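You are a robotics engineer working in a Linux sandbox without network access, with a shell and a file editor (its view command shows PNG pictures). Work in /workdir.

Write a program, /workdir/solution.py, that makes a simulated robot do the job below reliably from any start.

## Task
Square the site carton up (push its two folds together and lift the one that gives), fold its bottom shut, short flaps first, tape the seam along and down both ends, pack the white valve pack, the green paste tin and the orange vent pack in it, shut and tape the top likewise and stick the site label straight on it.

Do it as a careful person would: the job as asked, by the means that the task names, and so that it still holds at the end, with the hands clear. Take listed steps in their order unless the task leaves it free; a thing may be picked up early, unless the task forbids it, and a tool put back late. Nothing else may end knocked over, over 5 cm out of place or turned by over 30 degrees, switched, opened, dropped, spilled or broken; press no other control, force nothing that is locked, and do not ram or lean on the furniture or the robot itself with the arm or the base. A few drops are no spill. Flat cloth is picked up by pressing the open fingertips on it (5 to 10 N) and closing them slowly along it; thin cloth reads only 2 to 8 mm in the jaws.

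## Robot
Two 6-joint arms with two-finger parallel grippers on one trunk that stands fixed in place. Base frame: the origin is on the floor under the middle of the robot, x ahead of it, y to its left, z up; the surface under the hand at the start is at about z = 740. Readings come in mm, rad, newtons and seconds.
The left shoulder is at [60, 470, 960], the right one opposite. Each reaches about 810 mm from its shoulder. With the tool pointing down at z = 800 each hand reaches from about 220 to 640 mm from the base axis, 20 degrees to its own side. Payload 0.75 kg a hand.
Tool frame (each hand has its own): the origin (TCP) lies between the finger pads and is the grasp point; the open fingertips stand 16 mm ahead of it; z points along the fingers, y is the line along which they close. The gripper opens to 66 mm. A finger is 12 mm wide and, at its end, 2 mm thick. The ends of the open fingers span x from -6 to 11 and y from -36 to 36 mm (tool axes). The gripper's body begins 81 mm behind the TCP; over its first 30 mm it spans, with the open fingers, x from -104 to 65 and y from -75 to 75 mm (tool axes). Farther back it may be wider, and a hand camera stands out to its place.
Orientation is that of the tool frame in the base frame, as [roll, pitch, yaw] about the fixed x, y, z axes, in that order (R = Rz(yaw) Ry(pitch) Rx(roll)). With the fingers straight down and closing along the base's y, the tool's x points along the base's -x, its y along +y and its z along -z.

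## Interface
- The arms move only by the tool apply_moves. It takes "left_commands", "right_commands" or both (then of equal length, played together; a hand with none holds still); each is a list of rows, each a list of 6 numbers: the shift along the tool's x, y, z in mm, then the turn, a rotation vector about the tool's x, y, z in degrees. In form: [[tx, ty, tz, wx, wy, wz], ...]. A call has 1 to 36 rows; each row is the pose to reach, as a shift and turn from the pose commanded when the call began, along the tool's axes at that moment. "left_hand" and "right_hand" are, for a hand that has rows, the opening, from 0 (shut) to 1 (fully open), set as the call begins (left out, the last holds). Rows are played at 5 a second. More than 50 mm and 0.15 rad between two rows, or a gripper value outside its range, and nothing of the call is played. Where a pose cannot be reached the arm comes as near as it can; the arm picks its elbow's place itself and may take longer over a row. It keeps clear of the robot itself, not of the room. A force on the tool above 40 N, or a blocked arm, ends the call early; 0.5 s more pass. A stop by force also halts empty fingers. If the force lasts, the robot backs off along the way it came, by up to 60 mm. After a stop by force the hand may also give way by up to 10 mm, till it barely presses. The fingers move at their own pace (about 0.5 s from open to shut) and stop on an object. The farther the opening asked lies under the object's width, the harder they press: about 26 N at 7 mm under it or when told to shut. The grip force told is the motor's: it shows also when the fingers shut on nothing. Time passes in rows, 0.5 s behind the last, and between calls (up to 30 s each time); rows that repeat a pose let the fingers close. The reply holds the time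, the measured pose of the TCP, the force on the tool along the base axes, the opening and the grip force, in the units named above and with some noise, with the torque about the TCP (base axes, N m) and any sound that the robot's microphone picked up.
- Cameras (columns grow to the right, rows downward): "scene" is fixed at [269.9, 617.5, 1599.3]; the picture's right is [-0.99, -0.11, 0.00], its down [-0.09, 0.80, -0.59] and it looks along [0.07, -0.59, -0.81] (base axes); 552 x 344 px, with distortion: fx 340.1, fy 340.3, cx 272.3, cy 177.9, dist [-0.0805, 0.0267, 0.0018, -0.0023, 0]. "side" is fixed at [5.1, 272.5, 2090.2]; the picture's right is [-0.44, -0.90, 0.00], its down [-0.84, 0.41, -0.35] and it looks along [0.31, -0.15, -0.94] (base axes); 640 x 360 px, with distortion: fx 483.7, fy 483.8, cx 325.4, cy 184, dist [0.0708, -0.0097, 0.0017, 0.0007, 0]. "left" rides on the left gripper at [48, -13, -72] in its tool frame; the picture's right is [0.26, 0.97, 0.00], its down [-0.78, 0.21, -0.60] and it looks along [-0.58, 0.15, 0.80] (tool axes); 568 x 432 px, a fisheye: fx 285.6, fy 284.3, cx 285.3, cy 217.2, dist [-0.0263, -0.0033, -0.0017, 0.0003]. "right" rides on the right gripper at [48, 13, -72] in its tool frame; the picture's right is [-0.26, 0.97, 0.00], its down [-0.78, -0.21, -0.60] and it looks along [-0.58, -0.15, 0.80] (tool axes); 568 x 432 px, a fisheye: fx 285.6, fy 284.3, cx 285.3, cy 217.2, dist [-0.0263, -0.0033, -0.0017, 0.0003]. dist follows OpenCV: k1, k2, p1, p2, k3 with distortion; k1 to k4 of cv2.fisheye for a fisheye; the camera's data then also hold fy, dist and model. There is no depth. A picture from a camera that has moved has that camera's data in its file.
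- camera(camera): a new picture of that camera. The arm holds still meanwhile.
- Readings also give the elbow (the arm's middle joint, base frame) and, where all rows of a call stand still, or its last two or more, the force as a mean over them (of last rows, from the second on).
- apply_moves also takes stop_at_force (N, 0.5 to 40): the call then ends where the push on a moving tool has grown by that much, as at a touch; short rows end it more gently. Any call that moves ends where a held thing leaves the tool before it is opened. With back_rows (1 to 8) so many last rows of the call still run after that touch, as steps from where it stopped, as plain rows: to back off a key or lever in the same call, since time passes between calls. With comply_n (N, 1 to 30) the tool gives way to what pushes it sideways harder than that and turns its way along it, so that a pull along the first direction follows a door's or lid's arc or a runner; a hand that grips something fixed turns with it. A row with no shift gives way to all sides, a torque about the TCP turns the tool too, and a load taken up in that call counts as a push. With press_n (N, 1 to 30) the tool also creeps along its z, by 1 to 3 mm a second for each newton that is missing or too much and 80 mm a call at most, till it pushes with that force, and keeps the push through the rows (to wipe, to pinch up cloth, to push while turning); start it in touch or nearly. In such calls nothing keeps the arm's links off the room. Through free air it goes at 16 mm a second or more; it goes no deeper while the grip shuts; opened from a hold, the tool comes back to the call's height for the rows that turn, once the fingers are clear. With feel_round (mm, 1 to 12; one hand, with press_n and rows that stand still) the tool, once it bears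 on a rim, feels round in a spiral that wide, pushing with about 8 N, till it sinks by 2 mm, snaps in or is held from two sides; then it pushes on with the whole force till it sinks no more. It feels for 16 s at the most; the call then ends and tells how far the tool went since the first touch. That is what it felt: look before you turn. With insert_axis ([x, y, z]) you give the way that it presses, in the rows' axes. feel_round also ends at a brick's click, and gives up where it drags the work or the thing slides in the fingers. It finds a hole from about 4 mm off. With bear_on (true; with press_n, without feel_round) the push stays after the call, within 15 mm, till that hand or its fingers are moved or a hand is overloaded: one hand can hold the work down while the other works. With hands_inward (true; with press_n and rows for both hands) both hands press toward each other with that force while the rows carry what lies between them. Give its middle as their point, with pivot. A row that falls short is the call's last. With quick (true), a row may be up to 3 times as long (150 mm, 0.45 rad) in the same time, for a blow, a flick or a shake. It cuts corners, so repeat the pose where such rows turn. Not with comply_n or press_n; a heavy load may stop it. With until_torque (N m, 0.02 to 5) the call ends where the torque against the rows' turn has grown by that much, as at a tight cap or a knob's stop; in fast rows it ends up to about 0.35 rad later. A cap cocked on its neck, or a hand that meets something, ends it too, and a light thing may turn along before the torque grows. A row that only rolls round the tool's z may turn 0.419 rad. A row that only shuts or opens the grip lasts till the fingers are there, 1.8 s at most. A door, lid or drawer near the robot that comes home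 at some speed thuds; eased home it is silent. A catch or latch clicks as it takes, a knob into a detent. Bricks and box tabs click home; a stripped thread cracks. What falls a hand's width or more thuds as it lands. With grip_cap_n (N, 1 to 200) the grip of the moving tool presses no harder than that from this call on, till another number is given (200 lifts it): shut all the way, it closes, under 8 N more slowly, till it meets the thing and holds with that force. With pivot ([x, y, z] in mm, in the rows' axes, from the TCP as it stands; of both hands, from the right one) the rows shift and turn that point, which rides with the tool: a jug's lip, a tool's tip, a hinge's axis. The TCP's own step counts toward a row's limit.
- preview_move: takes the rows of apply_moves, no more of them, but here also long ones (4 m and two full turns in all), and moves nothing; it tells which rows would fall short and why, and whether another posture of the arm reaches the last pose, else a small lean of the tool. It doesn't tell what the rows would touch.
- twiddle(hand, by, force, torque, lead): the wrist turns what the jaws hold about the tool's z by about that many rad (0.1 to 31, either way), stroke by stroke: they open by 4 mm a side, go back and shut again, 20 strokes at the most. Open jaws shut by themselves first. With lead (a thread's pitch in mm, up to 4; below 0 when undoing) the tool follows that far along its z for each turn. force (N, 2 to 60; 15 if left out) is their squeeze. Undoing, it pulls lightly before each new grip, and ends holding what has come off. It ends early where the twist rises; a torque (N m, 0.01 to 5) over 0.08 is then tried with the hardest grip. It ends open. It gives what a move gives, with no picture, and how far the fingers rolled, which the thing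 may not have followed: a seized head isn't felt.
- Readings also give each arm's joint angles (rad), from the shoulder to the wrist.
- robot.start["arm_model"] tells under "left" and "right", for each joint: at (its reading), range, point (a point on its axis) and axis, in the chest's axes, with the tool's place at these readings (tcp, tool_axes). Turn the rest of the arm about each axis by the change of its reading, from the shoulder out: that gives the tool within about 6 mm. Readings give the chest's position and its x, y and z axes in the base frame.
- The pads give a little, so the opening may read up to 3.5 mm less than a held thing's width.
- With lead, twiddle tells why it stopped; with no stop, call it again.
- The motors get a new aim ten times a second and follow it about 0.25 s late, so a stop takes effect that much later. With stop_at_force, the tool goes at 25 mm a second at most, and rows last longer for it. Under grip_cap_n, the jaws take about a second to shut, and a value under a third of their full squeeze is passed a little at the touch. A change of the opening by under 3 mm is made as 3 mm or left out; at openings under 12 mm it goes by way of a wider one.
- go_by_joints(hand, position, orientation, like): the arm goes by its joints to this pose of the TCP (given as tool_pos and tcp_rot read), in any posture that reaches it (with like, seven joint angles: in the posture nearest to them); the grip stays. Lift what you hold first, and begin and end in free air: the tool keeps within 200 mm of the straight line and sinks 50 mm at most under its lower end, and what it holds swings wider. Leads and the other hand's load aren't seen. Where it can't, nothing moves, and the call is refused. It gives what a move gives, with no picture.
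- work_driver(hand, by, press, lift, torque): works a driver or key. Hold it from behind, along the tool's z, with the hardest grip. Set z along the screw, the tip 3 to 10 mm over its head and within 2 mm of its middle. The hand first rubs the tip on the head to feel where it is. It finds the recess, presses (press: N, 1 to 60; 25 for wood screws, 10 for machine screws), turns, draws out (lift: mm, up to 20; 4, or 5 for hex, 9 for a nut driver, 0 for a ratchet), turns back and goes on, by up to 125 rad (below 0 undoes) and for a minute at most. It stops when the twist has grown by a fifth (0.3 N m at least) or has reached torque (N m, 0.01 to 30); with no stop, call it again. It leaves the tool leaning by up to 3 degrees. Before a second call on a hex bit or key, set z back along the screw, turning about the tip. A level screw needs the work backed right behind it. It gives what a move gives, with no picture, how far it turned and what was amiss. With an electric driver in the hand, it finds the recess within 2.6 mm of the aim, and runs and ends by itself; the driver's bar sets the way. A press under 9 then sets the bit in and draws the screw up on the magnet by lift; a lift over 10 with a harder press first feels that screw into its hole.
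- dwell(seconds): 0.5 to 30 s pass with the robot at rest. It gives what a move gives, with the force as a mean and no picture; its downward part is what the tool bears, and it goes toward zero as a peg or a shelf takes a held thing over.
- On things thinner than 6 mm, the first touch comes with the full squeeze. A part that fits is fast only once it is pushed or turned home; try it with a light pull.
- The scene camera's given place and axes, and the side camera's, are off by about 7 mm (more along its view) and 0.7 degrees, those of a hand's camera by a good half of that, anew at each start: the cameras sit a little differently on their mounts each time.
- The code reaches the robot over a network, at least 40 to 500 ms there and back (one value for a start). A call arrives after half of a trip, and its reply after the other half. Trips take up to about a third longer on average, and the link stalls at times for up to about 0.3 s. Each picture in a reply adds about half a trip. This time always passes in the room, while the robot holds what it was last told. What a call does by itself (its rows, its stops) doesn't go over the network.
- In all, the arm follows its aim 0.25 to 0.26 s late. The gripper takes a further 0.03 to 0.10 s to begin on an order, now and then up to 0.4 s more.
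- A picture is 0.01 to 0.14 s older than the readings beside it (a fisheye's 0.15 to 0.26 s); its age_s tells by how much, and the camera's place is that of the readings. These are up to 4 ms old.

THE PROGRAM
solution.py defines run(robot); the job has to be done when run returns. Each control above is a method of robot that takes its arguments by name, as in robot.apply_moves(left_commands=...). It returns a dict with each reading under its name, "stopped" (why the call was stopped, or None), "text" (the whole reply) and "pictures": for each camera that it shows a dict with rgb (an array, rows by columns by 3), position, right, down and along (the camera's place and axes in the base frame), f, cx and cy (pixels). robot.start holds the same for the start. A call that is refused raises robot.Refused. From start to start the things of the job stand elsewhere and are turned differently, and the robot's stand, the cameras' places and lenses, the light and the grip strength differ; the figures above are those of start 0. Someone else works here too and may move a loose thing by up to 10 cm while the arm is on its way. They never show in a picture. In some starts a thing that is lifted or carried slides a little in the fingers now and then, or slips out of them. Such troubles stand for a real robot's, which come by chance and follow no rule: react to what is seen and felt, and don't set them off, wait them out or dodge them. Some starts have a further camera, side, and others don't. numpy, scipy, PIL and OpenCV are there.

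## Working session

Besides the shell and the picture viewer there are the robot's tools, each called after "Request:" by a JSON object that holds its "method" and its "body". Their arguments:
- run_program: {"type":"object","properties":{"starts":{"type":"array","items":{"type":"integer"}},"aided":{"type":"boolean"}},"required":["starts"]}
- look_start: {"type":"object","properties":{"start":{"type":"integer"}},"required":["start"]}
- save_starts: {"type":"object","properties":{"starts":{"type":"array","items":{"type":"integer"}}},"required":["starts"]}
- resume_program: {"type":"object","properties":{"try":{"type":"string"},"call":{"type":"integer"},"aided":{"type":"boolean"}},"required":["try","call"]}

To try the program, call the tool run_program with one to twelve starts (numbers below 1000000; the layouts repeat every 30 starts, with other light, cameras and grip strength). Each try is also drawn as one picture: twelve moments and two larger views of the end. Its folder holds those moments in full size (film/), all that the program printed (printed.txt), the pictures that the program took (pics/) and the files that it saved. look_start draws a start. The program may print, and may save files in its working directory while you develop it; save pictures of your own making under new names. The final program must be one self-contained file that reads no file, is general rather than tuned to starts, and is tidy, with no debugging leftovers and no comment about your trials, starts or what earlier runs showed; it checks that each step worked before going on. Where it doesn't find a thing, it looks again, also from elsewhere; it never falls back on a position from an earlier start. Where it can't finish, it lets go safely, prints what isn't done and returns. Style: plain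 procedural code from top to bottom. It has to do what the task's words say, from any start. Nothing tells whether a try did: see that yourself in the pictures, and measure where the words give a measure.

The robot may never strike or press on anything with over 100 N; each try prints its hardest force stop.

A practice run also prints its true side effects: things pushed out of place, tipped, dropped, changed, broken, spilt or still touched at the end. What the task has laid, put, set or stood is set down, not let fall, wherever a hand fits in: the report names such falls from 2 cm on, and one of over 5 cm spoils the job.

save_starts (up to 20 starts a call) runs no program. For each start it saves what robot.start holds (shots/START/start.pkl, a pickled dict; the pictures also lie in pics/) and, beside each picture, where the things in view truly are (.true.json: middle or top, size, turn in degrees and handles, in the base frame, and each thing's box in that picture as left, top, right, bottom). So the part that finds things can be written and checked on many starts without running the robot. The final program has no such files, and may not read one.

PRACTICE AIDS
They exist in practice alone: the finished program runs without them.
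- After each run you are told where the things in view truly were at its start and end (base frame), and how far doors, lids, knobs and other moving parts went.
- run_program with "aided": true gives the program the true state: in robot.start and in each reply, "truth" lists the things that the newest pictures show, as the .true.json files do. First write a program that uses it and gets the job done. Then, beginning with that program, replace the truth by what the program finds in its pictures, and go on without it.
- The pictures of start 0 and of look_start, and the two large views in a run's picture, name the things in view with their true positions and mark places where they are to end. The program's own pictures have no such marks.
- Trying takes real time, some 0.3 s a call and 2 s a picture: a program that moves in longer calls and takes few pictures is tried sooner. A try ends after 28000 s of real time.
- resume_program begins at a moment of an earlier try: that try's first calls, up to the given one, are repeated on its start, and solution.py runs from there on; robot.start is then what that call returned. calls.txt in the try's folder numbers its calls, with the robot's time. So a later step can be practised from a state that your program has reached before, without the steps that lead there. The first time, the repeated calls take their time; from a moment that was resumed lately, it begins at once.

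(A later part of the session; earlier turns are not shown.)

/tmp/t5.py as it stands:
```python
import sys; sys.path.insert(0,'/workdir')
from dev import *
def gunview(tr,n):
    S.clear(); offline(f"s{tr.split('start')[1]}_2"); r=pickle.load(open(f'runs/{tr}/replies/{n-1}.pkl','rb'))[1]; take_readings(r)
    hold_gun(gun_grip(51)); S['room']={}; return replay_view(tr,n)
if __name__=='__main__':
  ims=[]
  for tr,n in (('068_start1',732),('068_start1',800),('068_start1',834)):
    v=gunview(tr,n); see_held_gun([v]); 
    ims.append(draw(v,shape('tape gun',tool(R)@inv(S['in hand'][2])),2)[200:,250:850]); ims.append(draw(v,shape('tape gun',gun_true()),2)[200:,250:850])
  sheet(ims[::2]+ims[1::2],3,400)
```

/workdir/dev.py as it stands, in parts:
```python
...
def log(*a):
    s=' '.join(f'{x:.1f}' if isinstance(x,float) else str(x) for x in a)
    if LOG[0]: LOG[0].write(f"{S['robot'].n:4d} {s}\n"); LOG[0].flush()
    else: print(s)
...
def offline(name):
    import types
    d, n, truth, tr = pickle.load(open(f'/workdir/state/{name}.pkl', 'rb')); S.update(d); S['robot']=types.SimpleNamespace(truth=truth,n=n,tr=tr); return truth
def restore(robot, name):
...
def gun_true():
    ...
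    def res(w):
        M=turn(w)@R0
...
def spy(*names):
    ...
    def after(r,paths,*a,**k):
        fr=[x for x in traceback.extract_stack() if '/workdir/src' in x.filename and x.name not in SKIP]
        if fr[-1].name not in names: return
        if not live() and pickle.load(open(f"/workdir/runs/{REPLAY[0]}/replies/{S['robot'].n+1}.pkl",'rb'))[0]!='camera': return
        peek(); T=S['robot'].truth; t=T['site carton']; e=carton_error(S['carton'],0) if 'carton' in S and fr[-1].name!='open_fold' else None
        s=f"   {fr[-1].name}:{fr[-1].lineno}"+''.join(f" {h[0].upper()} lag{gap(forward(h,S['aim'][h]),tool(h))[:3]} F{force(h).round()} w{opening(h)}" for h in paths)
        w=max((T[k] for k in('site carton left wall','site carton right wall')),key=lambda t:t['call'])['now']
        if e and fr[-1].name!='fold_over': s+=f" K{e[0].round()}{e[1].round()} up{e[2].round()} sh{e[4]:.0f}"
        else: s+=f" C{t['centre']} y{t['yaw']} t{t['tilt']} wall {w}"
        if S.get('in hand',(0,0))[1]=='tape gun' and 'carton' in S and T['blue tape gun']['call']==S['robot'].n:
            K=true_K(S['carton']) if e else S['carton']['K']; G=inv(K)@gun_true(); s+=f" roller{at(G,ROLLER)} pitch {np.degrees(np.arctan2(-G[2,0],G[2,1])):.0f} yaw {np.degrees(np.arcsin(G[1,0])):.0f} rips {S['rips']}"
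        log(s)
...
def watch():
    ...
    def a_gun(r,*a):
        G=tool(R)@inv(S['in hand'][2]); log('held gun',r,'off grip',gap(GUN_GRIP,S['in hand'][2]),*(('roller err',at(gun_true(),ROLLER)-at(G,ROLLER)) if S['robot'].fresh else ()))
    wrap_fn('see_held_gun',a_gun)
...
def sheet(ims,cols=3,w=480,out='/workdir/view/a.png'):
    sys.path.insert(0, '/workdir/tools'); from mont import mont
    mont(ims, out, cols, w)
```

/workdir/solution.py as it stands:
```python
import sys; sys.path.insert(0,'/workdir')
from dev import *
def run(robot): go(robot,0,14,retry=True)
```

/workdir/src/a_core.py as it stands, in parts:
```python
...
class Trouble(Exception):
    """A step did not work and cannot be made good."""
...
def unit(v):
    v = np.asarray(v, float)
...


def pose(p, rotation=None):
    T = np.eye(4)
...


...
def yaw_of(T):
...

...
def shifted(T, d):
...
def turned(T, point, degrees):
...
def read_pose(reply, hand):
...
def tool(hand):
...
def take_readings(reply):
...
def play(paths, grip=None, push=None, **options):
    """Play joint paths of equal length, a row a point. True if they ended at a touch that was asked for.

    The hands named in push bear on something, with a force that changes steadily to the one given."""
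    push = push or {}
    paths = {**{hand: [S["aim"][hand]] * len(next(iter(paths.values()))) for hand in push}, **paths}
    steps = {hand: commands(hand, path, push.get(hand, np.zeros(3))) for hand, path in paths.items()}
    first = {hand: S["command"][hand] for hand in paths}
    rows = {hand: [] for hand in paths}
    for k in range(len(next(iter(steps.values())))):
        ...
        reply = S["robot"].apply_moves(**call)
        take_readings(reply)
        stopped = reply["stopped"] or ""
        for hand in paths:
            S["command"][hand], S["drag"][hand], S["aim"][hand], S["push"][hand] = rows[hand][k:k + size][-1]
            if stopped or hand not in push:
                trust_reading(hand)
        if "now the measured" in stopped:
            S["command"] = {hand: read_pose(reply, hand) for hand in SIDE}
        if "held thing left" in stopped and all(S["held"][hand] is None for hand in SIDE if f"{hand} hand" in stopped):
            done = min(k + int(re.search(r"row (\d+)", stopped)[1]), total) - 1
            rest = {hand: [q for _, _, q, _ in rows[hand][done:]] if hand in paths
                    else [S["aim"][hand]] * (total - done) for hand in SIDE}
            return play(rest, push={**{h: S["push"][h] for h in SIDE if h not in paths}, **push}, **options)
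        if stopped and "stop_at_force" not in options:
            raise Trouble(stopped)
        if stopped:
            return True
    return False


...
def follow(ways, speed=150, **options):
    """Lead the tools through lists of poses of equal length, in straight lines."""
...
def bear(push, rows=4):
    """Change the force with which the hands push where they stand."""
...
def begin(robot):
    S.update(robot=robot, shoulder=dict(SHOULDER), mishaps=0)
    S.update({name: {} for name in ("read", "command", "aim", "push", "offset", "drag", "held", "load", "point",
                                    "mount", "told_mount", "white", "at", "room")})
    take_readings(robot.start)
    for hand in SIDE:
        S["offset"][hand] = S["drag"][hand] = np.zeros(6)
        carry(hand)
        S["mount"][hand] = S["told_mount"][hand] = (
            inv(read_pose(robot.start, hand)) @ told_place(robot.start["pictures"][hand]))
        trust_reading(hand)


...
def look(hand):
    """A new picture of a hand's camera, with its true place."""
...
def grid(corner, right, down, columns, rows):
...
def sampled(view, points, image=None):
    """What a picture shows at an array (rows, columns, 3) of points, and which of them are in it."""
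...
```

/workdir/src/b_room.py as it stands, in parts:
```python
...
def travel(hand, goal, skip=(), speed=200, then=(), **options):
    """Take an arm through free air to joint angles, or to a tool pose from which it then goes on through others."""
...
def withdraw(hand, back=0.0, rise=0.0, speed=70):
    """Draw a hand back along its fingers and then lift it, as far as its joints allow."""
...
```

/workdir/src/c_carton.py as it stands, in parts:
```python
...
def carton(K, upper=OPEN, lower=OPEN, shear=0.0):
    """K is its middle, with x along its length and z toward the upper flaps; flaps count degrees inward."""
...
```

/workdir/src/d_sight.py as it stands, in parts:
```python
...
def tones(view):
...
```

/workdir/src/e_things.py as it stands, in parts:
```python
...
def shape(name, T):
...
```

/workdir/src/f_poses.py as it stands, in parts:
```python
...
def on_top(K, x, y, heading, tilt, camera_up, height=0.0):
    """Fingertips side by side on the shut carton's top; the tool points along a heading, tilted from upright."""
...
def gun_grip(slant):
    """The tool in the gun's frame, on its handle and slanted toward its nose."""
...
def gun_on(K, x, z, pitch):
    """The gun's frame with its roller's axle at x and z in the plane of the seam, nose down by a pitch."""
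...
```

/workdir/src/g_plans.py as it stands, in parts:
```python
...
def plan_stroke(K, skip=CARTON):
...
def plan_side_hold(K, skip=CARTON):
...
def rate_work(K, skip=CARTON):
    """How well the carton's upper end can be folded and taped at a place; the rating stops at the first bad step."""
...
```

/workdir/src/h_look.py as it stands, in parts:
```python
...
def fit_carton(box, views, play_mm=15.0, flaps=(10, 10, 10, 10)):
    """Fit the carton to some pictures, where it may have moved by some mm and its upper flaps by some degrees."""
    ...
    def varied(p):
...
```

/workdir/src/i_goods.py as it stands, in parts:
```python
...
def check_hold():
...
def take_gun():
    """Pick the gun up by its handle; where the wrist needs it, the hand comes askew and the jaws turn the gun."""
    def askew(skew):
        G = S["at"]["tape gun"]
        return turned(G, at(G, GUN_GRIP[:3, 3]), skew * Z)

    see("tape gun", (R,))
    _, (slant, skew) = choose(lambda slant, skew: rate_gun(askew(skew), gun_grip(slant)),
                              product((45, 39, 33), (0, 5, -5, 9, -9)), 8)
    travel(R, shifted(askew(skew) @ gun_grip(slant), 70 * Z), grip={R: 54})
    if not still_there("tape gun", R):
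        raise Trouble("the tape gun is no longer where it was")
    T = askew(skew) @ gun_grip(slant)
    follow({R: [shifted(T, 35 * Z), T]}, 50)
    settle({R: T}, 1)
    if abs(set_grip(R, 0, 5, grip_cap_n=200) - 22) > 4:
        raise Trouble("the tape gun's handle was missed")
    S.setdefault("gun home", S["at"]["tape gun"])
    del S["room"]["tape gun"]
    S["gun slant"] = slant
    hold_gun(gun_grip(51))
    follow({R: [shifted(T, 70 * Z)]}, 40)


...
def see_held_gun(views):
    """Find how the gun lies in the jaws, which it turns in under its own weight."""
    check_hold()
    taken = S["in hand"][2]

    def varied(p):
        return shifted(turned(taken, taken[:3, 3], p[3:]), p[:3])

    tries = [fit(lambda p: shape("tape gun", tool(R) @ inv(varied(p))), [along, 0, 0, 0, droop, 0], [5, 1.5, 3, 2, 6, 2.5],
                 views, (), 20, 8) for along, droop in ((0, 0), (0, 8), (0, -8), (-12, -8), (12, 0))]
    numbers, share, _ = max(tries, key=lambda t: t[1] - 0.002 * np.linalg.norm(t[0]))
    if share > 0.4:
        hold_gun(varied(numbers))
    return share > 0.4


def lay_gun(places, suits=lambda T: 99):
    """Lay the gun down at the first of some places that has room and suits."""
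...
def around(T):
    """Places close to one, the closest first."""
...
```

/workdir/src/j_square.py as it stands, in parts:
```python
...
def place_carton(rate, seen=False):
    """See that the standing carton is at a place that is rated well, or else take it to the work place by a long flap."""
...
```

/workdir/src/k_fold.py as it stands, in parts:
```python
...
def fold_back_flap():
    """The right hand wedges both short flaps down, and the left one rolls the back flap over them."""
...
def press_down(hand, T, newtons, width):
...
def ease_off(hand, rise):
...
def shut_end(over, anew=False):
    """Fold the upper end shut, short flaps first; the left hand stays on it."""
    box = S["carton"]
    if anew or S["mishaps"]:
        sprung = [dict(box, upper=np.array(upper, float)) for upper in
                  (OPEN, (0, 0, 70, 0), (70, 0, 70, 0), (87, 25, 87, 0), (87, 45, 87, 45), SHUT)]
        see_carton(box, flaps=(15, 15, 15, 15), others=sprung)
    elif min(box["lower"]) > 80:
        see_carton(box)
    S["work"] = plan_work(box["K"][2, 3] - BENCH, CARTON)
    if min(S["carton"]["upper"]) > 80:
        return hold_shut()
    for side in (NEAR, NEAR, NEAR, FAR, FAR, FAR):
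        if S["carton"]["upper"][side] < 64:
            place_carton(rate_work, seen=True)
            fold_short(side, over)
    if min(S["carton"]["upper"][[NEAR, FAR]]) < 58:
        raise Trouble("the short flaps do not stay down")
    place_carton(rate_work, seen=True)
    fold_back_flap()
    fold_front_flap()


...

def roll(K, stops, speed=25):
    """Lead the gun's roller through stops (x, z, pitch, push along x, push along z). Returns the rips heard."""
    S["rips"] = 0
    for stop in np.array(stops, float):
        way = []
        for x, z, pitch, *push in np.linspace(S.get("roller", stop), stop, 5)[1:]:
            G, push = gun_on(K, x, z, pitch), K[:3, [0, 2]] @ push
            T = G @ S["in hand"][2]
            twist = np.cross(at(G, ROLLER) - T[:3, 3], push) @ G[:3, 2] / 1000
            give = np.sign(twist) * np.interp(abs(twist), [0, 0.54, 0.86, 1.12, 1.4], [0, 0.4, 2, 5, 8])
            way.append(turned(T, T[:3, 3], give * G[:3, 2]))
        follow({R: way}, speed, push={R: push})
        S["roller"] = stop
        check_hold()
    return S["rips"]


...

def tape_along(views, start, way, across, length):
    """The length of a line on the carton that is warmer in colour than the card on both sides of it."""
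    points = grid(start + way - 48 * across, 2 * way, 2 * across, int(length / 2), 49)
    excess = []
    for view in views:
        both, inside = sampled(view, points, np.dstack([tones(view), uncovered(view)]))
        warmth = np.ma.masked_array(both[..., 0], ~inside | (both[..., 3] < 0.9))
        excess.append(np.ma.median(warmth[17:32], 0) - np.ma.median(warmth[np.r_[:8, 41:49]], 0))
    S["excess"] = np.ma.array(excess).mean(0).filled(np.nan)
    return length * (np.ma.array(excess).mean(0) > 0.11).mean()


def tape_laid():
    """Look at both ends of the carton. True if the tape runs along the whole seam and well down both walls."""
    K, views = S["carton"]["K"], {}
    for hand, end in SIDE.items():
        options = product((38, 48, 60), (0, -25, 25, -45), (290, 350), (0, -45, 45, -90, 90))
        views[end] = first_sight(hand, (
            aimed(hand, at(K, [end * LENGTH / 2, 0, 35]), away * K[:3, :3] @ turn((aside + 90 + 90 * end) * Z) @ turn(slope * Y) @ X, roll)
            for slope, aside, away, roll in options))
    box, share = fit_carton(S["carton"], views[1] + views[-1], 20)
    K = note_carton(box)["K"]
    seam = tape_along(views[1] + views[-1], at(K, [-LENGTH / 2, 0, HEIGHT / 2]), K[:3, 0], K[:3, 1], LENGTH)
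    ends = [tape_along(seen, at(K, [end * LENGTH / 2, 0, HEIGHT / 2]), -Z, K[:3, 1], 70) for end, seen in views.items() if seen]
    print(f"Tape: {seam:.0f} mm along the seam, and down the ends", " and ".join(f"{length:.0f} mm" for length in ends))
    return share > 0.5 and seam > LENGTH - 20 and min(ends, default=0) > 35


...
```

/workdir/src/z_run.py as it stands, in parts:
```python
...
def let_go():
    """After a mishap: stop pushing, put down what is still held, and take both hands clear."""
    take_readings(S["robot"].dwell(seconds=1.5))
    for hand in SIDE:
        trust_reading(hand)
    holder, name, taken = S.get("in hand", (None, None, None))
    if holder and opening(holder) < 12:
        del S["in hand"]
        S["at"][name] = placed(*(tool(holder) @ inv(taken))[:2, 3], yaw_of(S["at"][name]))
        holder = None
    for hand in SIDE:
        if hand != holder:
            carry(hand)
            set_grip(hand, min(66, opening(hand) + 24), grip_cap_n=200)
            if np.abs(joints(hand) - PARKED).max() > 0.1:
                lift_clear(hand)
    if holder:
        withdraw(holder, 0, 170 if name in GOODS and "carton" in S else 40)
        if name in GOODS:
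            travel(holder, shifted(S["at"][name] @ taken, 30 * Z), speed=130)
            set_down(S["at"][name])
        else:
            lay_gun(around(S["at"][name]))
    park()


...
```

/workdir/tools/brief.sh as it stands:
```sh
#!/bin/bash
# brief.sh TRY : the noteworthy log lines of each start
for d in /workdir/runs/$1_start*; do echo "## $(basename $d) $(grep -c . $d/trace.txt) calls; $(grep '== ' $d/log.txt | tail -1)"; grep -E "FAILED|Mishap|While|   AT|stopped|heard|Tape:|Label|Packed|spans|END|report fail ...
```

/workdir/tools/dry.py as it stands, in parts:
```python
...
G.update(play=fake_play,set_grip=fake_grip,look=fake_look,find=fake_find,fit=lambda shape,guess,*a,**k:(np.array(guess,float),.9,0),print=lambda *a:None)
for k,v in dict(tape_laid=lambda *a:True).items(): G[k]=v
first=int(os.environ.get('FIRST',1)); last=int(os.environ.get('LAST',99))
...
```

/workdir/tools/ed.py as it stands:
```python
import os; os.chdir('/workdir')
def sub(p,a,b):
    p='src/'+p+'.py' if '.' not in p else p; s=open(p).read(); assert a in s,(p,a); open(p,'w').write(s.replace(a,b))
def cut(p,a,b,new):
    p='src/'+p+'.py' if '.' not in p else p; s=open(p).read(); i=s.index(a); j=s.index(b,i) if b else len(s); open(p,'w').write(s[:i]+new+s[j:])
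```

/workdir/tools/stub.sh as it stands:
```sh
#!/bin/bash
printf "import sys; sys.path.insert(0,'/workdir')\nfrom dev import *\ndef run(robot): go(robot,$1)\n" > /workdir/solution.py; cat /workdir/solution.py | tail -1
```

View /workdir/view/a.png

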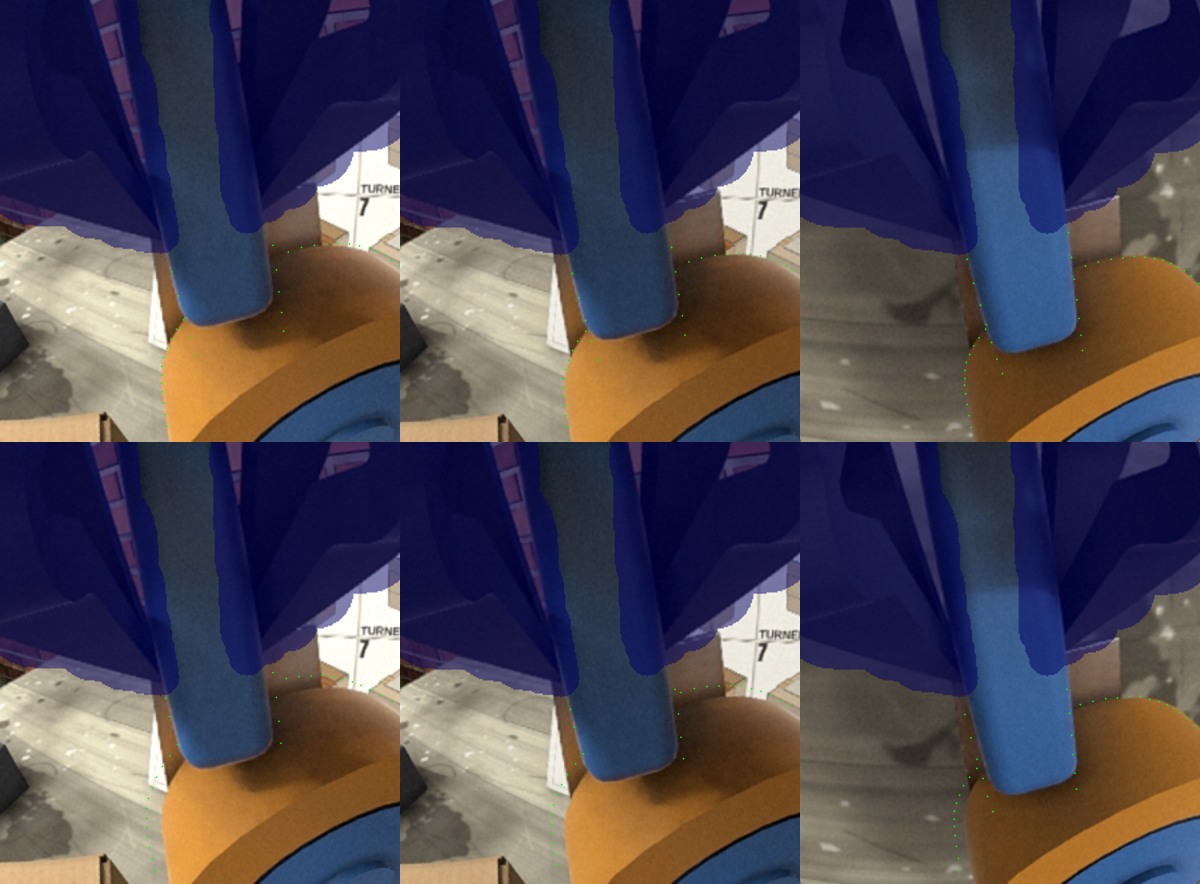

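```bash
cd /workdir; cat > /tmp/t6.py <<'EOF'
import sys; sys.path.insert(0,'/tmp')
from t5 import *
for tr in ('068_start0','068_start1','063_start2','068_start3','068_start5','068_start7','061_start4'):
    ns=[int(l.split()[0]) for l in open(f'runs/{tr}/log.txt') if 'held gun' in l]
    for n in (ns[:2]+ns[3:8:2] if len(ns)>2 else ns):
        try: v=gunview(tr,n)
        except Exception as e: print(tr,n,repr(e)[:50]); continue
        Gt=gun_true(); true=gap(GUN_GRIP,inv(Gt)@tool(R)); see_held_gun([v]); G=tool(R)@inv(S['in hand'][2])
        print(tr[-1],n,'up' if abs(G[2,0])>.5 else 'fl','true',true,'err(along,normal,lat)',at(inv(G)@Gt,ROLLER)-ROLLER, *(('mount',gap(S['told_mount'][R],S['mount'][R])) if n==ns[0] else ()))
EOF
python3 /tmp/t6.py | sed -E 's/ +/ /g; s/\[ /[/g'
```

```text
0 84 fl true [0. 0.7 -3.9 -1.2 -5.2 0.1] err(along,normal,lat) [-4.5 -4.3 3.1] mount [-6.6 1.6 5.6 -0.1 -0.3 0. ]
0 122 fl true [-1.3 1.1 -0.6 1. -6.8 -0.1] err(along,normal,lat) [-3. -3.2 4.1]
1 86 fl true [-0.5 1.2 -0.6 0.1 -0.6 -0. ] err(along,normal,lat) [-10.3 -11.6 9.8] mount [1.2 -2.8 -3.2 -0.1 -0.2 0. ]
1 394 up true [2. -0.3 1.8 0.6 -1.1 0.8] err(along,normal,lat) [-6.6 -5.3 9.2]
1 732 up true [4.4 0. 2.6 5.2 0.2 1. ] err(along,normal,lat) [-8.6 -6.1 15.7]
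1 800 up true [1.4 -0.1 0.9 2.7 0.2 0.8] err(along,normal,lat) [-6.6 -5. 4.4]
1 870 up true [2.4 0.1 0.4 2.2 -1. 0.5] err(along,normal,lat) [-6.8 -3.9 3.2]
2 127 fl true [0.5 0.5 -1.2 -0.2 -5.4 0.3] err(along,normal,lat) [-6.2 -7. 2.7] mount [-5.4 -3. -1.4 0. -0. 0.1]
2 313 up true [2.6 -1. -2.4 -1. -5.1 0.9] err(along,normal,lat) [-5. -3.9 0.5]
3 111 fl true [-2.6 1.6 -1.4 1.8 -5.6 -0. ] err(along,normal,lat) [-1.9 -2.1 2.4] mount [0.7 3.3 -3.6 -0.1 -0. -0.1]
3 402 up true [-1.6 -0.8 -0. 2. -4.4 0.1] err(along,normal,lat) [-5.5 -3.5 6.7]
3 474 up true [-1.9 -0.5 -0.2 -1.6 -6.1 0.3] err(along,normal,lat) [-3.8 -2.9 1.6]
3 546 up true [1.5 -0.5 6.2 -4.6 -9.8 1.1] err(along,normal,lat) [-11.2 -5.4 0.4]
3 600 up true [1.7 -0.4 0.6 -0.8 -6.7 0.5] err(along,normal,lat) [-6.1 -3.6 2.6]
5 85 fl true [1.5 -0.5 -1.3 -0.2 -5.1 0.1] err(along,normal,lat) [-3.1 -3.4 -0.5] mount [-5.8 2.4 0.8 -0.1 -0.1 -0. ]
7 84 fl true [0.1 1.3 -2.4 -1.9 -6.1 -0.2] err(along,normal,lat) [-4.1 -3.9 2.4] mount [-3.2 -3.5 7.4 0.1 0.2 -0. ]
4 775 up true [1.5 0.4 0.5 1.2 -6.7 0.1] err(along,normal,lat) [-5.6 -3.1 2.7] mount [-2.1 -7.5 9.3 0.1 -0. -0. ]
4 820 fl true [-4. 0.2 -0.5 1.9 -6.6 2.6] err(along,normal,lat) [-4. -5.1 4.6]
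```

```bash
cd /workdir; cat > /tmp/t2.py <<'EOF'
import sys; sys.path.insert(0,'/workdir')
from dev import *
import types
for f in ('068_start3/fit449','068_start1/fit440'):
    box,views,a,k,S0,truth,n=pickle.load(open(f'runs/{f}.pkl','rb')); S.update(S0); S['robot']=types.SimpleNamespace(truth=truth,n=n)
    b,sh=fit_carton(box,views,20); K=b['K']
    points=grid(at(K,[LENGTH/2,-48,HEIGHT/2-1]),-2*Z,2*K[:3,1],45,49); rgb=sampled(views[0],points)[0]; t=sampled(views[0],points,tones(views[0]))[0]
    print(np.median(rgb[17:32,10],0),np.median(rgb[:8,10],0))
    print((100*(np.median(t[17:32],0)-np.median(t[np.r_[:8,41:49]],0))[::3].T).round().astype(int))
EOF
python3 /tmp/t2.py; grep -E " roll|tape_seam|press_down" runs/068_start3/trace.txt | awk '$1>400 && $1<430' | sed -E 's/apply_ //; s/:[0-9]+//; s/ +/ /g; s/, rip/+/g'; grep -E "shut_end share" runs/068_start3/log.txt | cut -c1-60 | head -4
```

```text
[78. 53. 33.] [67.5 48.  30. ]
[[ 4 -2  2  6  4  3  9  6  7 12  8  0 -1 -1 -1]
 [ 5  9  6  5  5  4  5  6  3  2 -1  3 -1  0 -3]
 [28 15  7  6  6  9  3  6  6 -1  3 -1  3  1  4]]
[83. 53. 30.] [78.  56.  34.5]
[[-3 11 11 12 15 14 13 21 18 17 14  0 -2  1  1]
 [ 4  5  4  4  5  3  4  0 -1  2  0  0  0 -2 -2]
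 [74 10  1 -3 -3 -4 -3 -7 -3 -3 -3 -1 -2  0 -1]]
401 dwell tape_seam 
402 camera tape_seam right 
403 tape_seam L4 [ 317. -144. 932.] F[ 1. -7. 17.] w35.4 
404 roll R6 [ 573. -225. 1052.] F[16. 4. -1.] w21.8 
405 roll R8 [ 562. -222. 1052.] F[17. 3. -2.] w21.8 
406 roll R14 [ 558. -219. 1060.] F[ 1. -3. -5.] w22.9 
407 roll R16 [ 555. -218. 1122.] F[ -9. -5. -11.] w22.9 heard: rip+
408 roll R27 [ 539. -210. 1124.] F[18. 3. 2.] w22.9 
409 roll R17 [ 529. -212. 1125.] F[16. 3. 2.] w22.0 
410 roll R20 [ 436. -180. 1134.] F[8. 4. 5.] w21.8 heard: rip+
411 roll R19 [ 353. -152. 1123.] F[5. 5. 3.] w21.8 heard: rip++
412 tape_seam L4 [ 316. -144. 932.] F[ 0. -3. -1.] w35.4 
413 tape_seam L5 [ 299. -136. 940.] F[ 2. -17. -3.] w35.4 
418 press_down L6 [ 411. -107. 923.] F[ 3. -2. 2.] w19.6 
419 press_down L4 [ 411. -107. 923.] F[ 4. -5. 14.] w19.6 
420 roll R27 [ 246. -114. 1103.] F[2. 1. 6.] w21.8 heard: rip+++
421 roll R22 [ 163. -88. 1062.] F[ 2. -0. 5.] w22.4 heard: rip+
422 roll R7 [ 160. -87. 1061.] F[ 0. -0. -0.] w22.0 
423 roll R8 [ 136. -78. 1053.] F[ 2. -6. -5.] w21.8 
424 roll R7 [ 135. -78. 1038.] F[-0. -1. -1.] w21.8 
425 roll R6 [ 143. -81. 1039.] F[-4. 0. -2.] w22.0 
426 roll R15 [140. -80. 981.] F[-4. 1. -0.] w22.0 heard: rip+
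427 roll R4 [134. -78. 980.] F[-2. 6. -8.] w22.0 
428 roll R9 [106. -68. 985.] F[ 2. -4. -4.] w22.0 
 326 shut_end share 0.93 K [ 388. -182.  866.] -22 err [ 0.8
 455 shut_end share 0.83 K [ 403. -170.  866.] -19 err [1.  
 527 shut_end share 0.84 K [ 403. -169.  866.] -19 err [1.3 
 581 shut_end share 0.85 K [ 325. -138.  866.] -16 err [1.3 
```

```bash
cd /workdir; cat > /tmp/e5.py <<'EOF'
import sys; sys.path.insert(0,'/workdir/tools')
from ed import *
sub('i_goods','''    S["gun slant"] = slant
''','''    S["gun slant"], views = slant, [look(R)]
    S["gun parallax"] = fit(lambda p: shape("tape gun", tool(R) @ pose(p) @ inv(gun_grip(slant))), [0, 0, 0], [5, 5, 5], views, (), 20, 8)[0]
''')
sub('i_goods','''    tries = [fit(lambda p: shape("tape gun", tool(R) @ inv(varied(p))), [along, 0, 0, 0, droop, 0], [5, 1.5, 3, 2, 6, 2.5],
                 views, (), 20, 8) for along''','''    tries = [fit(lambda p: shape("tape gun", tool(R) @ pose(S["gun parallax"]) @ inv(varied(p))), [along, 0, 0, 0, droop, 0],
                 [4, 0.5, 1.5, 1.5, 6, 0.7], views, (), 20, 8) for along''')
cut('k_fold','def roll(','def tape_along','''def roll(stops, speed=25):
    """Lead the gun's roller through stops (x, z, pitch, push along x, push along z) in the plane of the seam.

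    Wherever the roller has come to bear on a face, that face is from then on reckoned to lie where it was felt."""
    for stop in np.array(stops, float):
        K, way = S["seam"], []
        for x, z, pitch, *push in np.linspace(S.get("roller", stop), stop, 5)[1:]:
            G, push = gun_on(K, x, z, pitch), K[:3, [0, 2]] @ push
            T = G @ S["in hand"][2]
            twist = np.cross(at(G, ROLLER) - T[:3, 3], push) @ G[:3, 2] / 1000
            give = np.sign(twist) * np.interp(abs(twist), [0, 0.54, 0.86, 1.12, 1.4], [0, 0.4, 2, 5, 8])
            way.append(turned(T, T[:3, 3], give * G[:3, 2]))
        follow({R: way}, speed, push={R: push})
        S["roller"] = stop
        check_hold()
        if np.abs(stop[3:]).max() > 6:
            sunk = (at(tool(R) @ inv(way[-1]) @ G, ROLLER) - at(G, ROLLER)) @ unit(push)
            S["seam"] = shifted(K, np.clip(sunk, -7, 7) * unit(push))


def tape_seam():
    """Run the gun up the far wall, along the seam and down the near wall, while the left hand holds the carton."""
    take_gun()
    place, K = S["at"]["tape gun"], S["carton"]["K"]
    (pitch,) = plan_stroke(K)[1]
    x, z = LENGTH / 2 + 12.5, HEIGHT / 2 + 12.5
    travel(R, gun_on(K, x + 30, 20, pitch) @ S["in hand"][2], speed=120)
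    see_held_gun([look(R)])
    bear({L: -15 * Z})
    S["seam"] = K
    S.pop("roller", None)
    roll([(x + 15, -14, pitch, 0, 0)], 50)
    roll([(x, -14, pitch, 0, 0)] + [(x, -14, pitch, -7, 0)] * 2, 15)
    roll([(x, z - 14.5, pitch, -7, 0)])
    roll([(x - 3.7, z - 3.7, pitch - 4, -5, -5)] + [(x - 14, z, pitch - 7, 0, -8)] * 2, 10)
    roll([(x - 35, z, pitch - 10, 0, -8), (55, z, pitch / 2 + 26, 0, -8), (13, z, 62, 0, -8)])
    bear({L: 0 * Z})
    follow({L: [shifted(tool(L), 15 * Z - 20 * K[:3, 0])]}, 60)
    along, *hold = plan_side_hold(K)[1]
    press_down(L, on_top(K, along, 55, *hold), 15, 20)
    roll([(-26, z, 56, 0, -7.5), (-66, z, 50, 0, -7), (-106, z, 32, 0, -7), (-108, z, 32, 0, -2)])
    S["seam"] = shifted(K, (S["seam"] - K)[2, 3] * Z)
    roll([(-x - 1, z - 4, 30, 0, -1), (-x - 1, z - 18, 30, 0, 0)] + [(-x, z - 18, 30, 7, 0)] * 2, 15)
    roll([(-x, 18, 29, 7, 0), (-x, -13, 28, 7, 0), (-x, -13, 28, 0, 0), (-x - 30, -4, 28, 0, 0)])
    ease_off(L, 40)
    withdraw(R, 0, 60)
    travel(L, PARKED, grip={L: 66})
    lay_gun(around(place))


''')
sub('k_fold','np.ma.masked_array(both[..., 0], ~inside','np.ma.masked_array(cv2.blur(both[..., 0] + both[..., 1], (3, 1)), ~inside')
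sub('k_fold','> 0.11).mean()','> 0.055).mean()')
sub('z_run','''    take_readings(S["robot"].dwell(seconds=1.5))
''','''    if any(S["push"][hand].any() for hand in SIDE):
        bear({hand: 0 * Z for hand in SIDE})
    take_readings(S["robot"].dwell(seconds=1.5))
''')
sub('a_core','''            S["command"] = {hand: read_pose(reply, hand) for hand in SIDE}
''','''            S["command"] = {hand: read_pose(reply, hand) for hand in SIDE}
''')
sub('dev.py',''' rips {S['rips']}"''',''' seam{(inv(S['carton']['K'])@S.get('seam',K))[[0,2],3]}"''')
EOF
python3 /tmp/e5.py; sed -i 's/(np.median(t\[17:32\].*$/XX/; /print((100/d; /print(np.median/d' /tmp/t2.py; cat >> /tmp/t2.py <<'EOF'
    print([tape_along([v],at(K,[e*LENGTH/2,0,HEIGHT/2]),-Z,K[:3,1],90) for v,e in zip(views,(1,-1))],tape_along(views,at(K,[-LENGTH/2,0,HEIGHT/2]),K[:3,0],K[:3,1],LENGTH))
EOF
sed -i "s/'068_start1\/fit440'/'068_start1\/fit440','068_start1\/fit777','068_start1\/fit379'/" /tmp/t2.py; python3 /tmp/t2.py 2>&1 | sed 's/np.float64//g' | tail -5; LAST=6 timeout 500 python3 tools/dry.py 8 5 | cut -c1-400; tools/stub.sh "0,5,retry=True,before=lambda:spy('open_fold','roll')"
```

```text
[(62.0), (44.0)] 222.98230088495575
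[(64.0), (64.0)] 227.0
[(90.0), (90.0)] 214.94690265486727
[(0.0), (4.615384615384615)] 0.0
8 pics 20 1:103/2 2:87/0 
   FAILED 3 KeyError('mishaps') stand_up:148 < <module>:35
5 pics 17 1:85/2 2:91/0 
   FAILED 3 KeyError('mishaps') stand_up:148 < <module>:35
def run(robot): go(robot,0,5,retry=True,before=lambda:spy('open_fold','roll'))
```

```bash
cd /workdir; python3 - <<'EOF'
import sys; sys.path.insert(0,'/workdir/tools')
from ed import *
sub('a_core','''        if stopped and "stop_at_force" not in options:
            raise Trouble(stopped)
        if stopped:
            return True
    return False
''','''        if stopped:
            S["push"] = {hand: np.zeros(3) for hand in SIDE}
            raise Trouble(stopped)
''')
sub('a_core',' True if they ended at a touch that was asked for.','')
sub('a_core','''    S["rips"] = S.get("rips", 0) + len(re.findall(r"\\brip\\b", reply.get("text", "")))\n''','')
sub('dev.py',"'rb')); S.update(d); S['robot']=types","'rb')); S.update(d,mishaps=0); S['robot']=types")
sub('k_fold','seam = tape_along(views[1] + views[-1], at(K, [-LENGTH / 2, 0, HEIGHT / 2]), K[:3, 0], K[:3, 1], LENGTH)','seam = 10 + tape_along(views[1] + views[-1], at(K, [5 - LENGTH / 2, 0, HEIGHT / 2]), K[:3, 0], K[:3, 1], LENGTH - 10)')
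sub('k_fold','seam > LENGTH - 20 and min(ends, default=0) > 35','seam > LENGTH - 5 and min(ends, default=0) > 45')
sub('k_fold','''    place_carton(rate_work, seen=True)
    fold_back_flap()''','''    place_carton(lambda K: rate_work(K) - 4 * max(0, yaw_of(K) - yaw_of(S["work"]) - 3), seen=True)
    fold_back_flap()''')
EOF
timeout 500 python3 tools/dry.py 8 | cut -c1-400
```

```text
8 pics 22 1:103/2 2:87/0 
   FAILED 3 KeyError('place') rim_profiles:98 < evidence:75 < <genexpr>:80 < swing_flaps:80 < see_carton:115 < stand_up:149 < <module>:35
```

Request:
{"method": "run_program", "body": {"starts": [0,5,7,8], "aided": true}}

```text
start 0: the program ran to its end; ended at 2997 s after 1552 calls; force stops 0; side effects: none; picture: runs/069_start0/film.png
truly, at the start (base frame, mm): site carton middle [462.0, -67.0, 742.0], turned -129.0 degrees; white valve pack middle [324.0, 153.0, 759.0], turned -93.0 degrees; site carton inside top [428.0, -39.0, 818.0], turned -129.0 degrees; green paste tin middle [417.0, 369.0, 758.0], turned 136.0 degrees; orange vent pack middle [303.0, 369.0, 756.0], turned 7.0 degrees; site label middle [481.0, 210.0, 815.0], turned -122.0 degrees; site carton back bottom flap middle [299.0, -127.0, 751.0], turned to 0.0 degrees (shut 90.0, open 0.0); site carton back wall middle [368.0, -184.0, 751.0], turned to 178.0 degrees (shut 90.0, open 0.0); site carton front bottom flap middle [393.0, -11.0, 742.0], turned to 0.0 degrees (shut 90.0, open 0.0); site carton left bottom flap middle [419.0, 14.0, 748.0], turned to 0.0 degrees (shut 90.0, open 0.0); site carton left wall middle [484.0, -40.0, 748.0], turned to 2.0 degrees (shut 90.0, open 0.0); site carton back top flap middle [436.0, -240.0, 751.0], turned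 to 0.0 degrees (shut 90.0, open 0.0); label feeder middle [503.0, 196.0, 777.0], turned -122.0 degrees; site carton front top flap middle [531.0, -123.0, 742.0], turned to 0.0 degrees (shut 90.0, open 0.0); site carton left top flap middle [550.0, -94.0, 748.0], turned to 0.0 degrees (shut 90.0, open 0.0); blue tape gun middle [409.0, -432.0, 769.0], turned 14.0 degrees
truly, at the end (base frame, mm): site carton middle [280.0, -135.0, 866.0], turned -20.0 degrees; white valve pack middle [321.0, 239.0, 759.0], turned -170.0 degrees; site carton inside top [306.0, -63.0, 911.0], turned -20.0 degrees; green paste tin middle [417.0, 369.0, 758.0], turned 136.0 degrees; orange vent pack middle [303.0, 369.0, 756.0], turned 7.0 degrees; site label middle [481.0, 210.0, 815.0], turned -122.0 degrees; blue tape gun middle [533.0, -571.0, 769.0], turned 34.0 degrees
truly, parts that move: site carton back bottom flap turns from 90 (shut) to 0 (open) degrees: 0 at the start, -0.9 to 90.3 on the way, 89.9 at the end; site carton back wall turns from 90 (shut) to 0 (open) degrees: 178 at the start, 45 to 178 on the way, 87.7 at the end; site carton front bottom flap turns from 90 (shut) to 0 (open) degrees: 0 at the start, -2 to 90.3 on the way, 89.9 at the end; site carton left bottom flap turns from 90 (shut) to 0 (open) degrees: 0 at the start, 0 to 137.4 on the way, 89.7 at the end; site carton left wall turns from 90 (shut) to 0 (open) degrees: 2 at the start, 2 to 135 on the way, 92.3 at the end; site carton back top flap turns from 90 (shut) to 0 (open) degrees: 0 at the start, -3.4 to 3.2 on the way, -0.3 at the end; site carton front top flap turns from 90 (shut) to 0 (open) degrees: 0 at the start, -1.1 to 4.6 on the way, 0.2 at the end; site carton left top flap turns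 from 90 (shut) to 0 (open) degrees: 0 at the start, -0.2 to 0 on the way, -0.1 at the end

start 5: the program ran to its end; ended at 1360 s after 608 calls; force stops 2, the hardest at 40 N; side effects: none; picture: runs/069_start5/film.png
truly, at the start (base frame, mm): site carton middle [423.0, -116.0, 742.0], turned -94.0 degrees; white valve pack middle [445.0, 146.0, 759.0], turned 69.0 degrees; site carton inside top [378.0, -113.0, 818.0], turned -94.0 degrees; green paste tin middle [532.0, 293.0, 758.0], turned 38.0 degrees; orange vent pack middle [309.0, 281.0, 756.0], turned -130.0 degrees; site label middle [562.0, 133.0, 815.0], turned -76.0 degrees; label feeder middle [588.0, 139.0, 777.0], turned -76.0 degrees; site carton left bottom flap middle [340.0, -75.0, 748.0], turned to 0.0 degrees (shut 90.0, open 0.0); site carton front bottom flap middle [334.0, -110.0, 742.0], turned to 0.0 degrees (shut 90.0, open 0.0); site carton back bottom flap middle [325.0, -260.0, 751.0], turned to 0.0 degrees (shut 90.0, open 0.0); site carton left wall middle [425.0, -81.0, 748.0], turned to 2.0 degrees (shut 90.0, open 0.0); site carton back wall middle [414.0, -265.0, 751.0], turned to 178.0 degrees (shut 90.0, open 0.0); site carton left top flap middle [510.0, -86.0, 748.0], turned to 0.0 degrees (shut 90.0, open 0.0); site carton front top flap middle [512.0, -121.0, 742.0], turned to 0.0 degrees (shut 90.0, open 0.0); site carton back top flap middle [502.0, -271.0, 751.0], turned to 0.0 degrees (shut 90.0, open 0.0); carton leaflet middle [677.0, -189.0, 873.0], turned -102.0 degrees
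truly, at the end (base frame, mm): white valve pack middle [444.0, 195.0, 759.0], turned -6.0 degrees; site carton inside top [296.0, 18.0, 911.0], turned -7.0 degrees; green paste tin middle [532.0, 293.0, 758.0], turned 38.0 degrees; orange vent pack middle [309.0, 281.0, 756.0], turned -130.0 degrees; site label middle [562.0, 133.0, 815.0], turned -76.0 degrees; blue tape gun middle [578.0, -540.0, 769.0], turned 8.0 degrees
truly, parts that move: site carton left bottom flap turns from 90 (shut) to 0 (open) degrees: 0 at the start, -1 to 143.9 on the way, 89.7 at the end; site carton front bottom flap turns from 90 (shut) to 0 (open) degrees: 0 at the start, 0 to 90.3 on the way, 90 at the end; site carton back bottom flap turns from 90 (shut) to 0 (open) degrees: 0 at the start, -33.2 to 90.3 on the way, 90 at the end; site carton left wall turns from 90 (shut) to 0 (open) degrees: 2 at the start, 2 to 135 on the way, 92.2 at the end; site carton back wall turns from 90 (shut) to 0 (open) degrees: 178 at the start, 45 to 178 on the way, 87.8 at the end; site carton left top flap turns from 90 (shut) to 0 (open) degrees: 0 at the start, 0 to 7.1 on the way, 0.8 at the end; site carton front top flap turns from 90 (shut) to 0 (open) degrees: 0 at the start, -1.2 to 11.2 on the way, 1.9 at the end; site carton back top flap turns from 90 (shut) to 0 (open) degrees: 0 at the start, -4.9 to 3.6 on the way, -0.9 at the end

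start 7: the program ran to its end; ended at 1043 s after 502 calls; force stops 0; side effects: none; picture: runs/069_start7/film.png
truly, at the start (base frame, mm): site carton middle [436.0, -106.0, 742.0], turned -86.0 degrees; white valve pack middle [322.0, 173.0, 759.0], turned 131.0 degrees; site carton inside top [391.0, -109.0, 818.0], turned -86.0 degrees; green paste tin middle [375.0, 342.0, 758.0], turned 79.0 degrees; orange vent pack middle [455.0, 257.0, 756.0], turned -59.0 degrees; site label middle [560.0, 132.0, 815.0], turned -72.0 degrees; site carton left bottom flap middle [349.0, -77.0, 748.0], turned to 0.0 degrees (shut 90.0, open 0.0); site carton front bottom flap middle [347.0, -112.0, 742.0], turned to 0.0 degrees (shut 90.0, open 0.0); site carton left wall middle [434.0, -71.0, 748.0], turned to 2.0 degrees (shut 90.0, open 0.0); site carton back bottom flap middle [357.0, -262.0, 751.0], turned to 0.0 degrees (shut 90.0, open 0.0); site carton left top flap middle [518.0, -66.0, 748.0], turned to 0.0 degrees (shut 90.0, open 0.0); site carton back wall middle [445.0, -256.0, 751.0], turned to 178.0 degrees (shut 90.0, open 0.0); site carton front top flap middle [525.0, -101.0, 742.0], turned to 0.0 degrees (shut 90.0, open 0.0); site carton right bottom flap middle [363.0, -296.0, 744.0], turned to -0.0 degrees (shut 90.0, open 0.0); site carton right wall middle [448.0, -291.0, 744.0], turned to 2.0 degrees (shut 90.0, open 0.0); site carton back top flap middle [534.0, -250.0, 751.0], turned to 0.0 degrees (shut 90.0, open 0.0)
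truly, at the end (base frame, mm): site carton middle [423.0, -24.0, 866.0], turned -99.0 degrees; white valve pack middle [323.0, 203.0, 759.0], turned -179.0 degrees; site carton inside top [499.0, -35.0, 911.0], turned -99.0 degrees; green paste tin middle [375.0, 342.0, 758.0], turned 79.0 degrees; orange vent pack middle [455.0, 257.0, 756.0], turned -59.0 degrees; site label middle [560.0, 132.0, 815.0], turned -72.0 degrees; blue tape gun middle [448.0, -600.0, 769.0], turned 14.0 degrees
truly, parts that move: site carton left bottom flap turns from 90 (shut) to 0 (open) degrees: 0 at the start, 0 to 137.6 on the way, 88.7 at the end; site carton front bottom flap turns from 90 (shut) to 0 (open) degrees: 0 at the start, -1.6 to 90.3 on the way, 53.1 at the end; site carton left wall turns from 90 (shut) to 0 (open) degrees: 2 at the start, 2 to 135 on the way, 87.7 at the end; site carton back bottom flap turns from 90 (shut) to 0 (open) degrees: 0 at the start, -0.7 to 90.3 on the way, 47.8 at the end; site carton left top flap turns from 90 (shut) to 0 (open) degrees: 0 at the start, 0 to 0.5 on the way, 0.4 at the end; site carton back wall turns from 90 (shut) to 0 (open) degrees: 178 at the start, 45 to 178 on the way, 92.3 at the end; site carton front top flap turns from 90 (shut) to 0 (open) degrees: 0 at the start, -3.5 to 5.8 on the way, 1.9 at the end; site carton right bottom flap turns from 90 (shut) to 0 (open) degrees: -0 at the start, -0 to 135.6 on the way, 88.6 at the end

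start 8: the program ran to its end; ended at 862 s after 417 calls; force stops 2, the hardest at 41 N; side effects: none; picture: runs/069_start8/film.png
truly, at the start (base frame, mm): white valve pack middle [437.0, 188.0, 759.0], turned 77.0 degrees; site carton inside top [492.0, -154.0, 818.0], turned -95.0 degrees; green paste tin middle [501.0, 67.0, 758.0], turned -51.0 degrees; orange vent pack middle [617.0, 264.0, 756.0], turned -139.0 degrees; site label middle [630.0, 100.0, 815.0], turned -90.0 degrees; site carton front bottom flap middle [448.0, -150.0, 742.0], turned to 0.0 degrees (shut 90.0, open 0.0); site carton left bottom flap middle [455.0, -115.0, 748.0], turned to 0.0 degrees (shut 90.0, open 0.0); site carton back bottom flap middle [436.0, -299.0, 751.0], turned to 0.0 degrees (shut 90.0, open 0.0); site carton left wall middle [540.0, -122.0, 748.0], turned to 2.0 degrees (shut 90.0, open 0.0); site carton back wall middle [525.0, -307.0, 751.0], turned to 178.0 degrees (shut 90.0, open 0.0); site carton left top flap middle [624.0, -129.0, 748.0], turned to 0.0 degrees (shut 90.0, open 0.0); site carton front top flap middle [625.0, -165.0, 742.0], turned to 0.0 degrees (shut 90.0, open 0.0); site carton back top flap middle [613.0, -314.0, 751.0], turned to 0.0 degrees (shut 90.0, open 0.0); label feeder middle [656.0, 100.0, 777.0], turned -90.0 degrees; blue tape gun middle [519.0, -531.0, 769.0], turned 10.0 degrees
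truly, at the end (base frame, mm): site carton middle [419.0, -149.0, 866.0], turned -23.0 degrees; white valve pack middle [436.0, 185.0, 759.0], turned 2.0 degrees; site carton inside top [449.0, -78.0, 911.0], turned -23.0 degrees; green paste tin middle [516.0, 265.0, 758.0], turned -73.0 degrees; orange vent pack middle [617.0, 264.0, 756.0], turned -139.0 degrees; site label middle [630.0, 100.0, 815.0], turned -90.0 degrees; site carton front bottom flap middle [423.0, -139.0, 954.0], turned to 15.7 degrees (shut 90.0, open 0.0); blue tape gun middle [599.0, -566.0, 769.0], turned 5.0 degrees
truly, parts that move: site carton front bottom flap turns from 90 (shut) to 0 (open) degrees: 0 at the start, -2.1 to 32.5 on the way, 15.7 at the end; site carton left bottom flap turns from 90 (shut) to 0 (open) degrees: 0 at the start, -0.6 to 132.3 on the way, 83.4 at the end; site carton back bottom flap turns from 90 (shut) to 0 (open) degrees: 0 at the start, -0.2 to 65.2 on the way, 25.5 at the end; site carton left wall turns from 90 (shut) to 0 (open) degrees: 2 at the start, 2 to 135 on the way, 89.9 at the end; site carton back wall turns from 90 (shut) to 0 (open) degrees: 178 at the start, 45 to 178 on the way, 90.1 at the end; site carton left top flap turns from 90 (shut) to 0 (open) degrees: 0 at the start, 0 to 0.1 on the way, 0.1 at the end; site carton front top flap turns from 90 (shut) to 0 (open) degrees: 0 at the start, -2.5 to 1.7 on the way, -0.3 at the end; site carton back top flap turns from 90 (shut) to 0 (open) degrees: 0 at the start, -0.1 to 3.1 on the way, 0.7 at the end
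```

```bash
cd /workdir; sed -i 's/FAILED|Mishap|While/FAILED|Mishap: [^s]|While/; s#s/np.float64//g#s/np.float64//g; s/stopped: stopped in //; s/; the commanded[a-z ]* / /; s/\\(the reading//#' tools/brief.sh; sed -i 's/tape_laid=/swing_flaps=lambda b,v:b,tape_laid=/' tools/dry.py; N=12 W=120 tools/brief.sh 069; for s in 0 5 7 8; do grep "open_fold:8[2-6]" runs/069_start$s/log.txt | awk '{printf "%s ", $NF} END {print ""}'; done
```

```text
## 069_start0 1552 calls;  297 == 5 tape the bottom t=585
 155 spans 345.5 348.8
 350 [ ['heard: snap'] tape_seam/roll ]
 392 Tape: 28 mm along the seam, and down the ends 0 mm and 64 mm
 444 [ ['heard: snap'] tape_shut/tape_seam ]
 495 Tape: 137 mm along the seam, and down the ends 0 mm and 56 mm
 553 [ ['heard: snap'] tape_seam/roll ]
 596 Tape: 34 mm along the seam, and down the ends 0 mm and 64 mm
 596 Mishap: the tape does not cover the seam and both ends
 596 AT tape_shut:211 < attempt:63
 665 [ ['heard: snap'] tape_seam/roll ]
 707 Tape: 30 mm along the seam, and down the ends 0 mm and 64 mm
 765 [ ['heard: snap'] tape_seam/roll ]
## 069_start5 608 calls;  322 == 5 tape the bottom t=716
 139 spans 346.3 349.0
 178 [row 11 (right hand): the force on the tool passed its limit at 40 N (the readin stand_up/carry_carton ]
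 178 Mishap: stopped in row 11 (right hand): the force on the tool passed its limit at 40 N s are from after the stop) o
 178 AT carry_carton:167 < stand_up:152 < attempt:63
 210 [row 15 (right hand): the held thing left the tool stand_up/carry_carton ]
 229 [row 5 (right hand): the force on the tool passed its limit at 40 N  stand_up/carry_carton ]
 229 Mishap: stopped in row 5 (right hand): the force on the tool passed its limit at 40 N s are from after the stop) on
 229 AT carry_carton:167 < stand_up:152 < attempt:63
 373 [ ['heard: snap'] tape_seam/roll ]
 416 Tape: 28 mm along the seam, and down the ends 0 mm and 62 mm
 466 [ ['heard: snap'] tape_shut/tape_seam ]
 478 [row 20 (right hand): the arm was blocked tape_seam/roll ]
## 069_start7 502 calls;  287 == 5 tape the bottom t=596
 140 spans 344.5 348.8
 339 [ ['heard: snap'] tape_seam/roll ]
 381 Tape: 165 mm along the seam, and down the ends 48 mm and 54 mm
 427 Mishap: the right arm cannot reach along its way
 427 AT solved:314 < roll:137 < tape_seam:160 < tape_shut:208 < attempt:63
 434 [ ['heard: snap'] lay_gun/travel ]
 458 Mishap: the carton's flap was missed
 458 AT pinch:158 < carry_carton:165 < place_carton:180 < shut_end:118 < tape_shut:207 < attempt:63
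 476 Mishap: the carton's flap was missed
 476 AT pinch:158 < carry_carton:165 < place_carton:180 < shut_end:118 < tape_shut:207 < attempt:63
 494 Mishap: the carton's flap was missed
 494 AT pinch:158 < carry_carton:165 < place_carton:180 < shut_end:118 < tape_shut:207 < attempt:63
## 069_start8 417 calls;  223 == 4 fold its bottom shut t=456
 157 spans 345.7 349.2
 303 Mishap: the carton does not look as it should
 303 AT see_carton:118 < fold_front_flap:76 < shut_end:120 < attempt:63
 370 Mishap: the carton does not look as it should
 370 AT see_carton:118 < fold_front_flap:76 < shut_end:120 < attempt:63
 390 [row 15 (right hand): the force on the tool passed its limit at 41 N (the readin place_carton/carry_carton ]
 390 Mishap: stopped in row 15 (right hand): the force on the tool passed its limit at 41 N s are from after the stop) o
 390 AT carry_carton:164 < place_carton:180 < shut_end:118 < attempt:63
 408 [row 15 (right hand): the force on the tool passed its limit at 41 N (the readin place_carton/carry_carton ]
 408 Mishap: stopped in row 15 (right hand): the force on the tool passed its limit at 41 N s are from after the stop) o
 408 AT carry_carton:164 < place_carton:180 < shut_end:118 < attempt:63
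 416 FAILED Trouble('too many mishaps') attempt:72 < go:141
2.0 5.2 12.2 12.2 12.1 36.5 
2.0 2.0 11.7 11.7 11.7 36.4 
2.0 9.4 11.6 11.4 12.0 35.9 
2.0 2.6 8.4 11.5 11.6 36.3 
```

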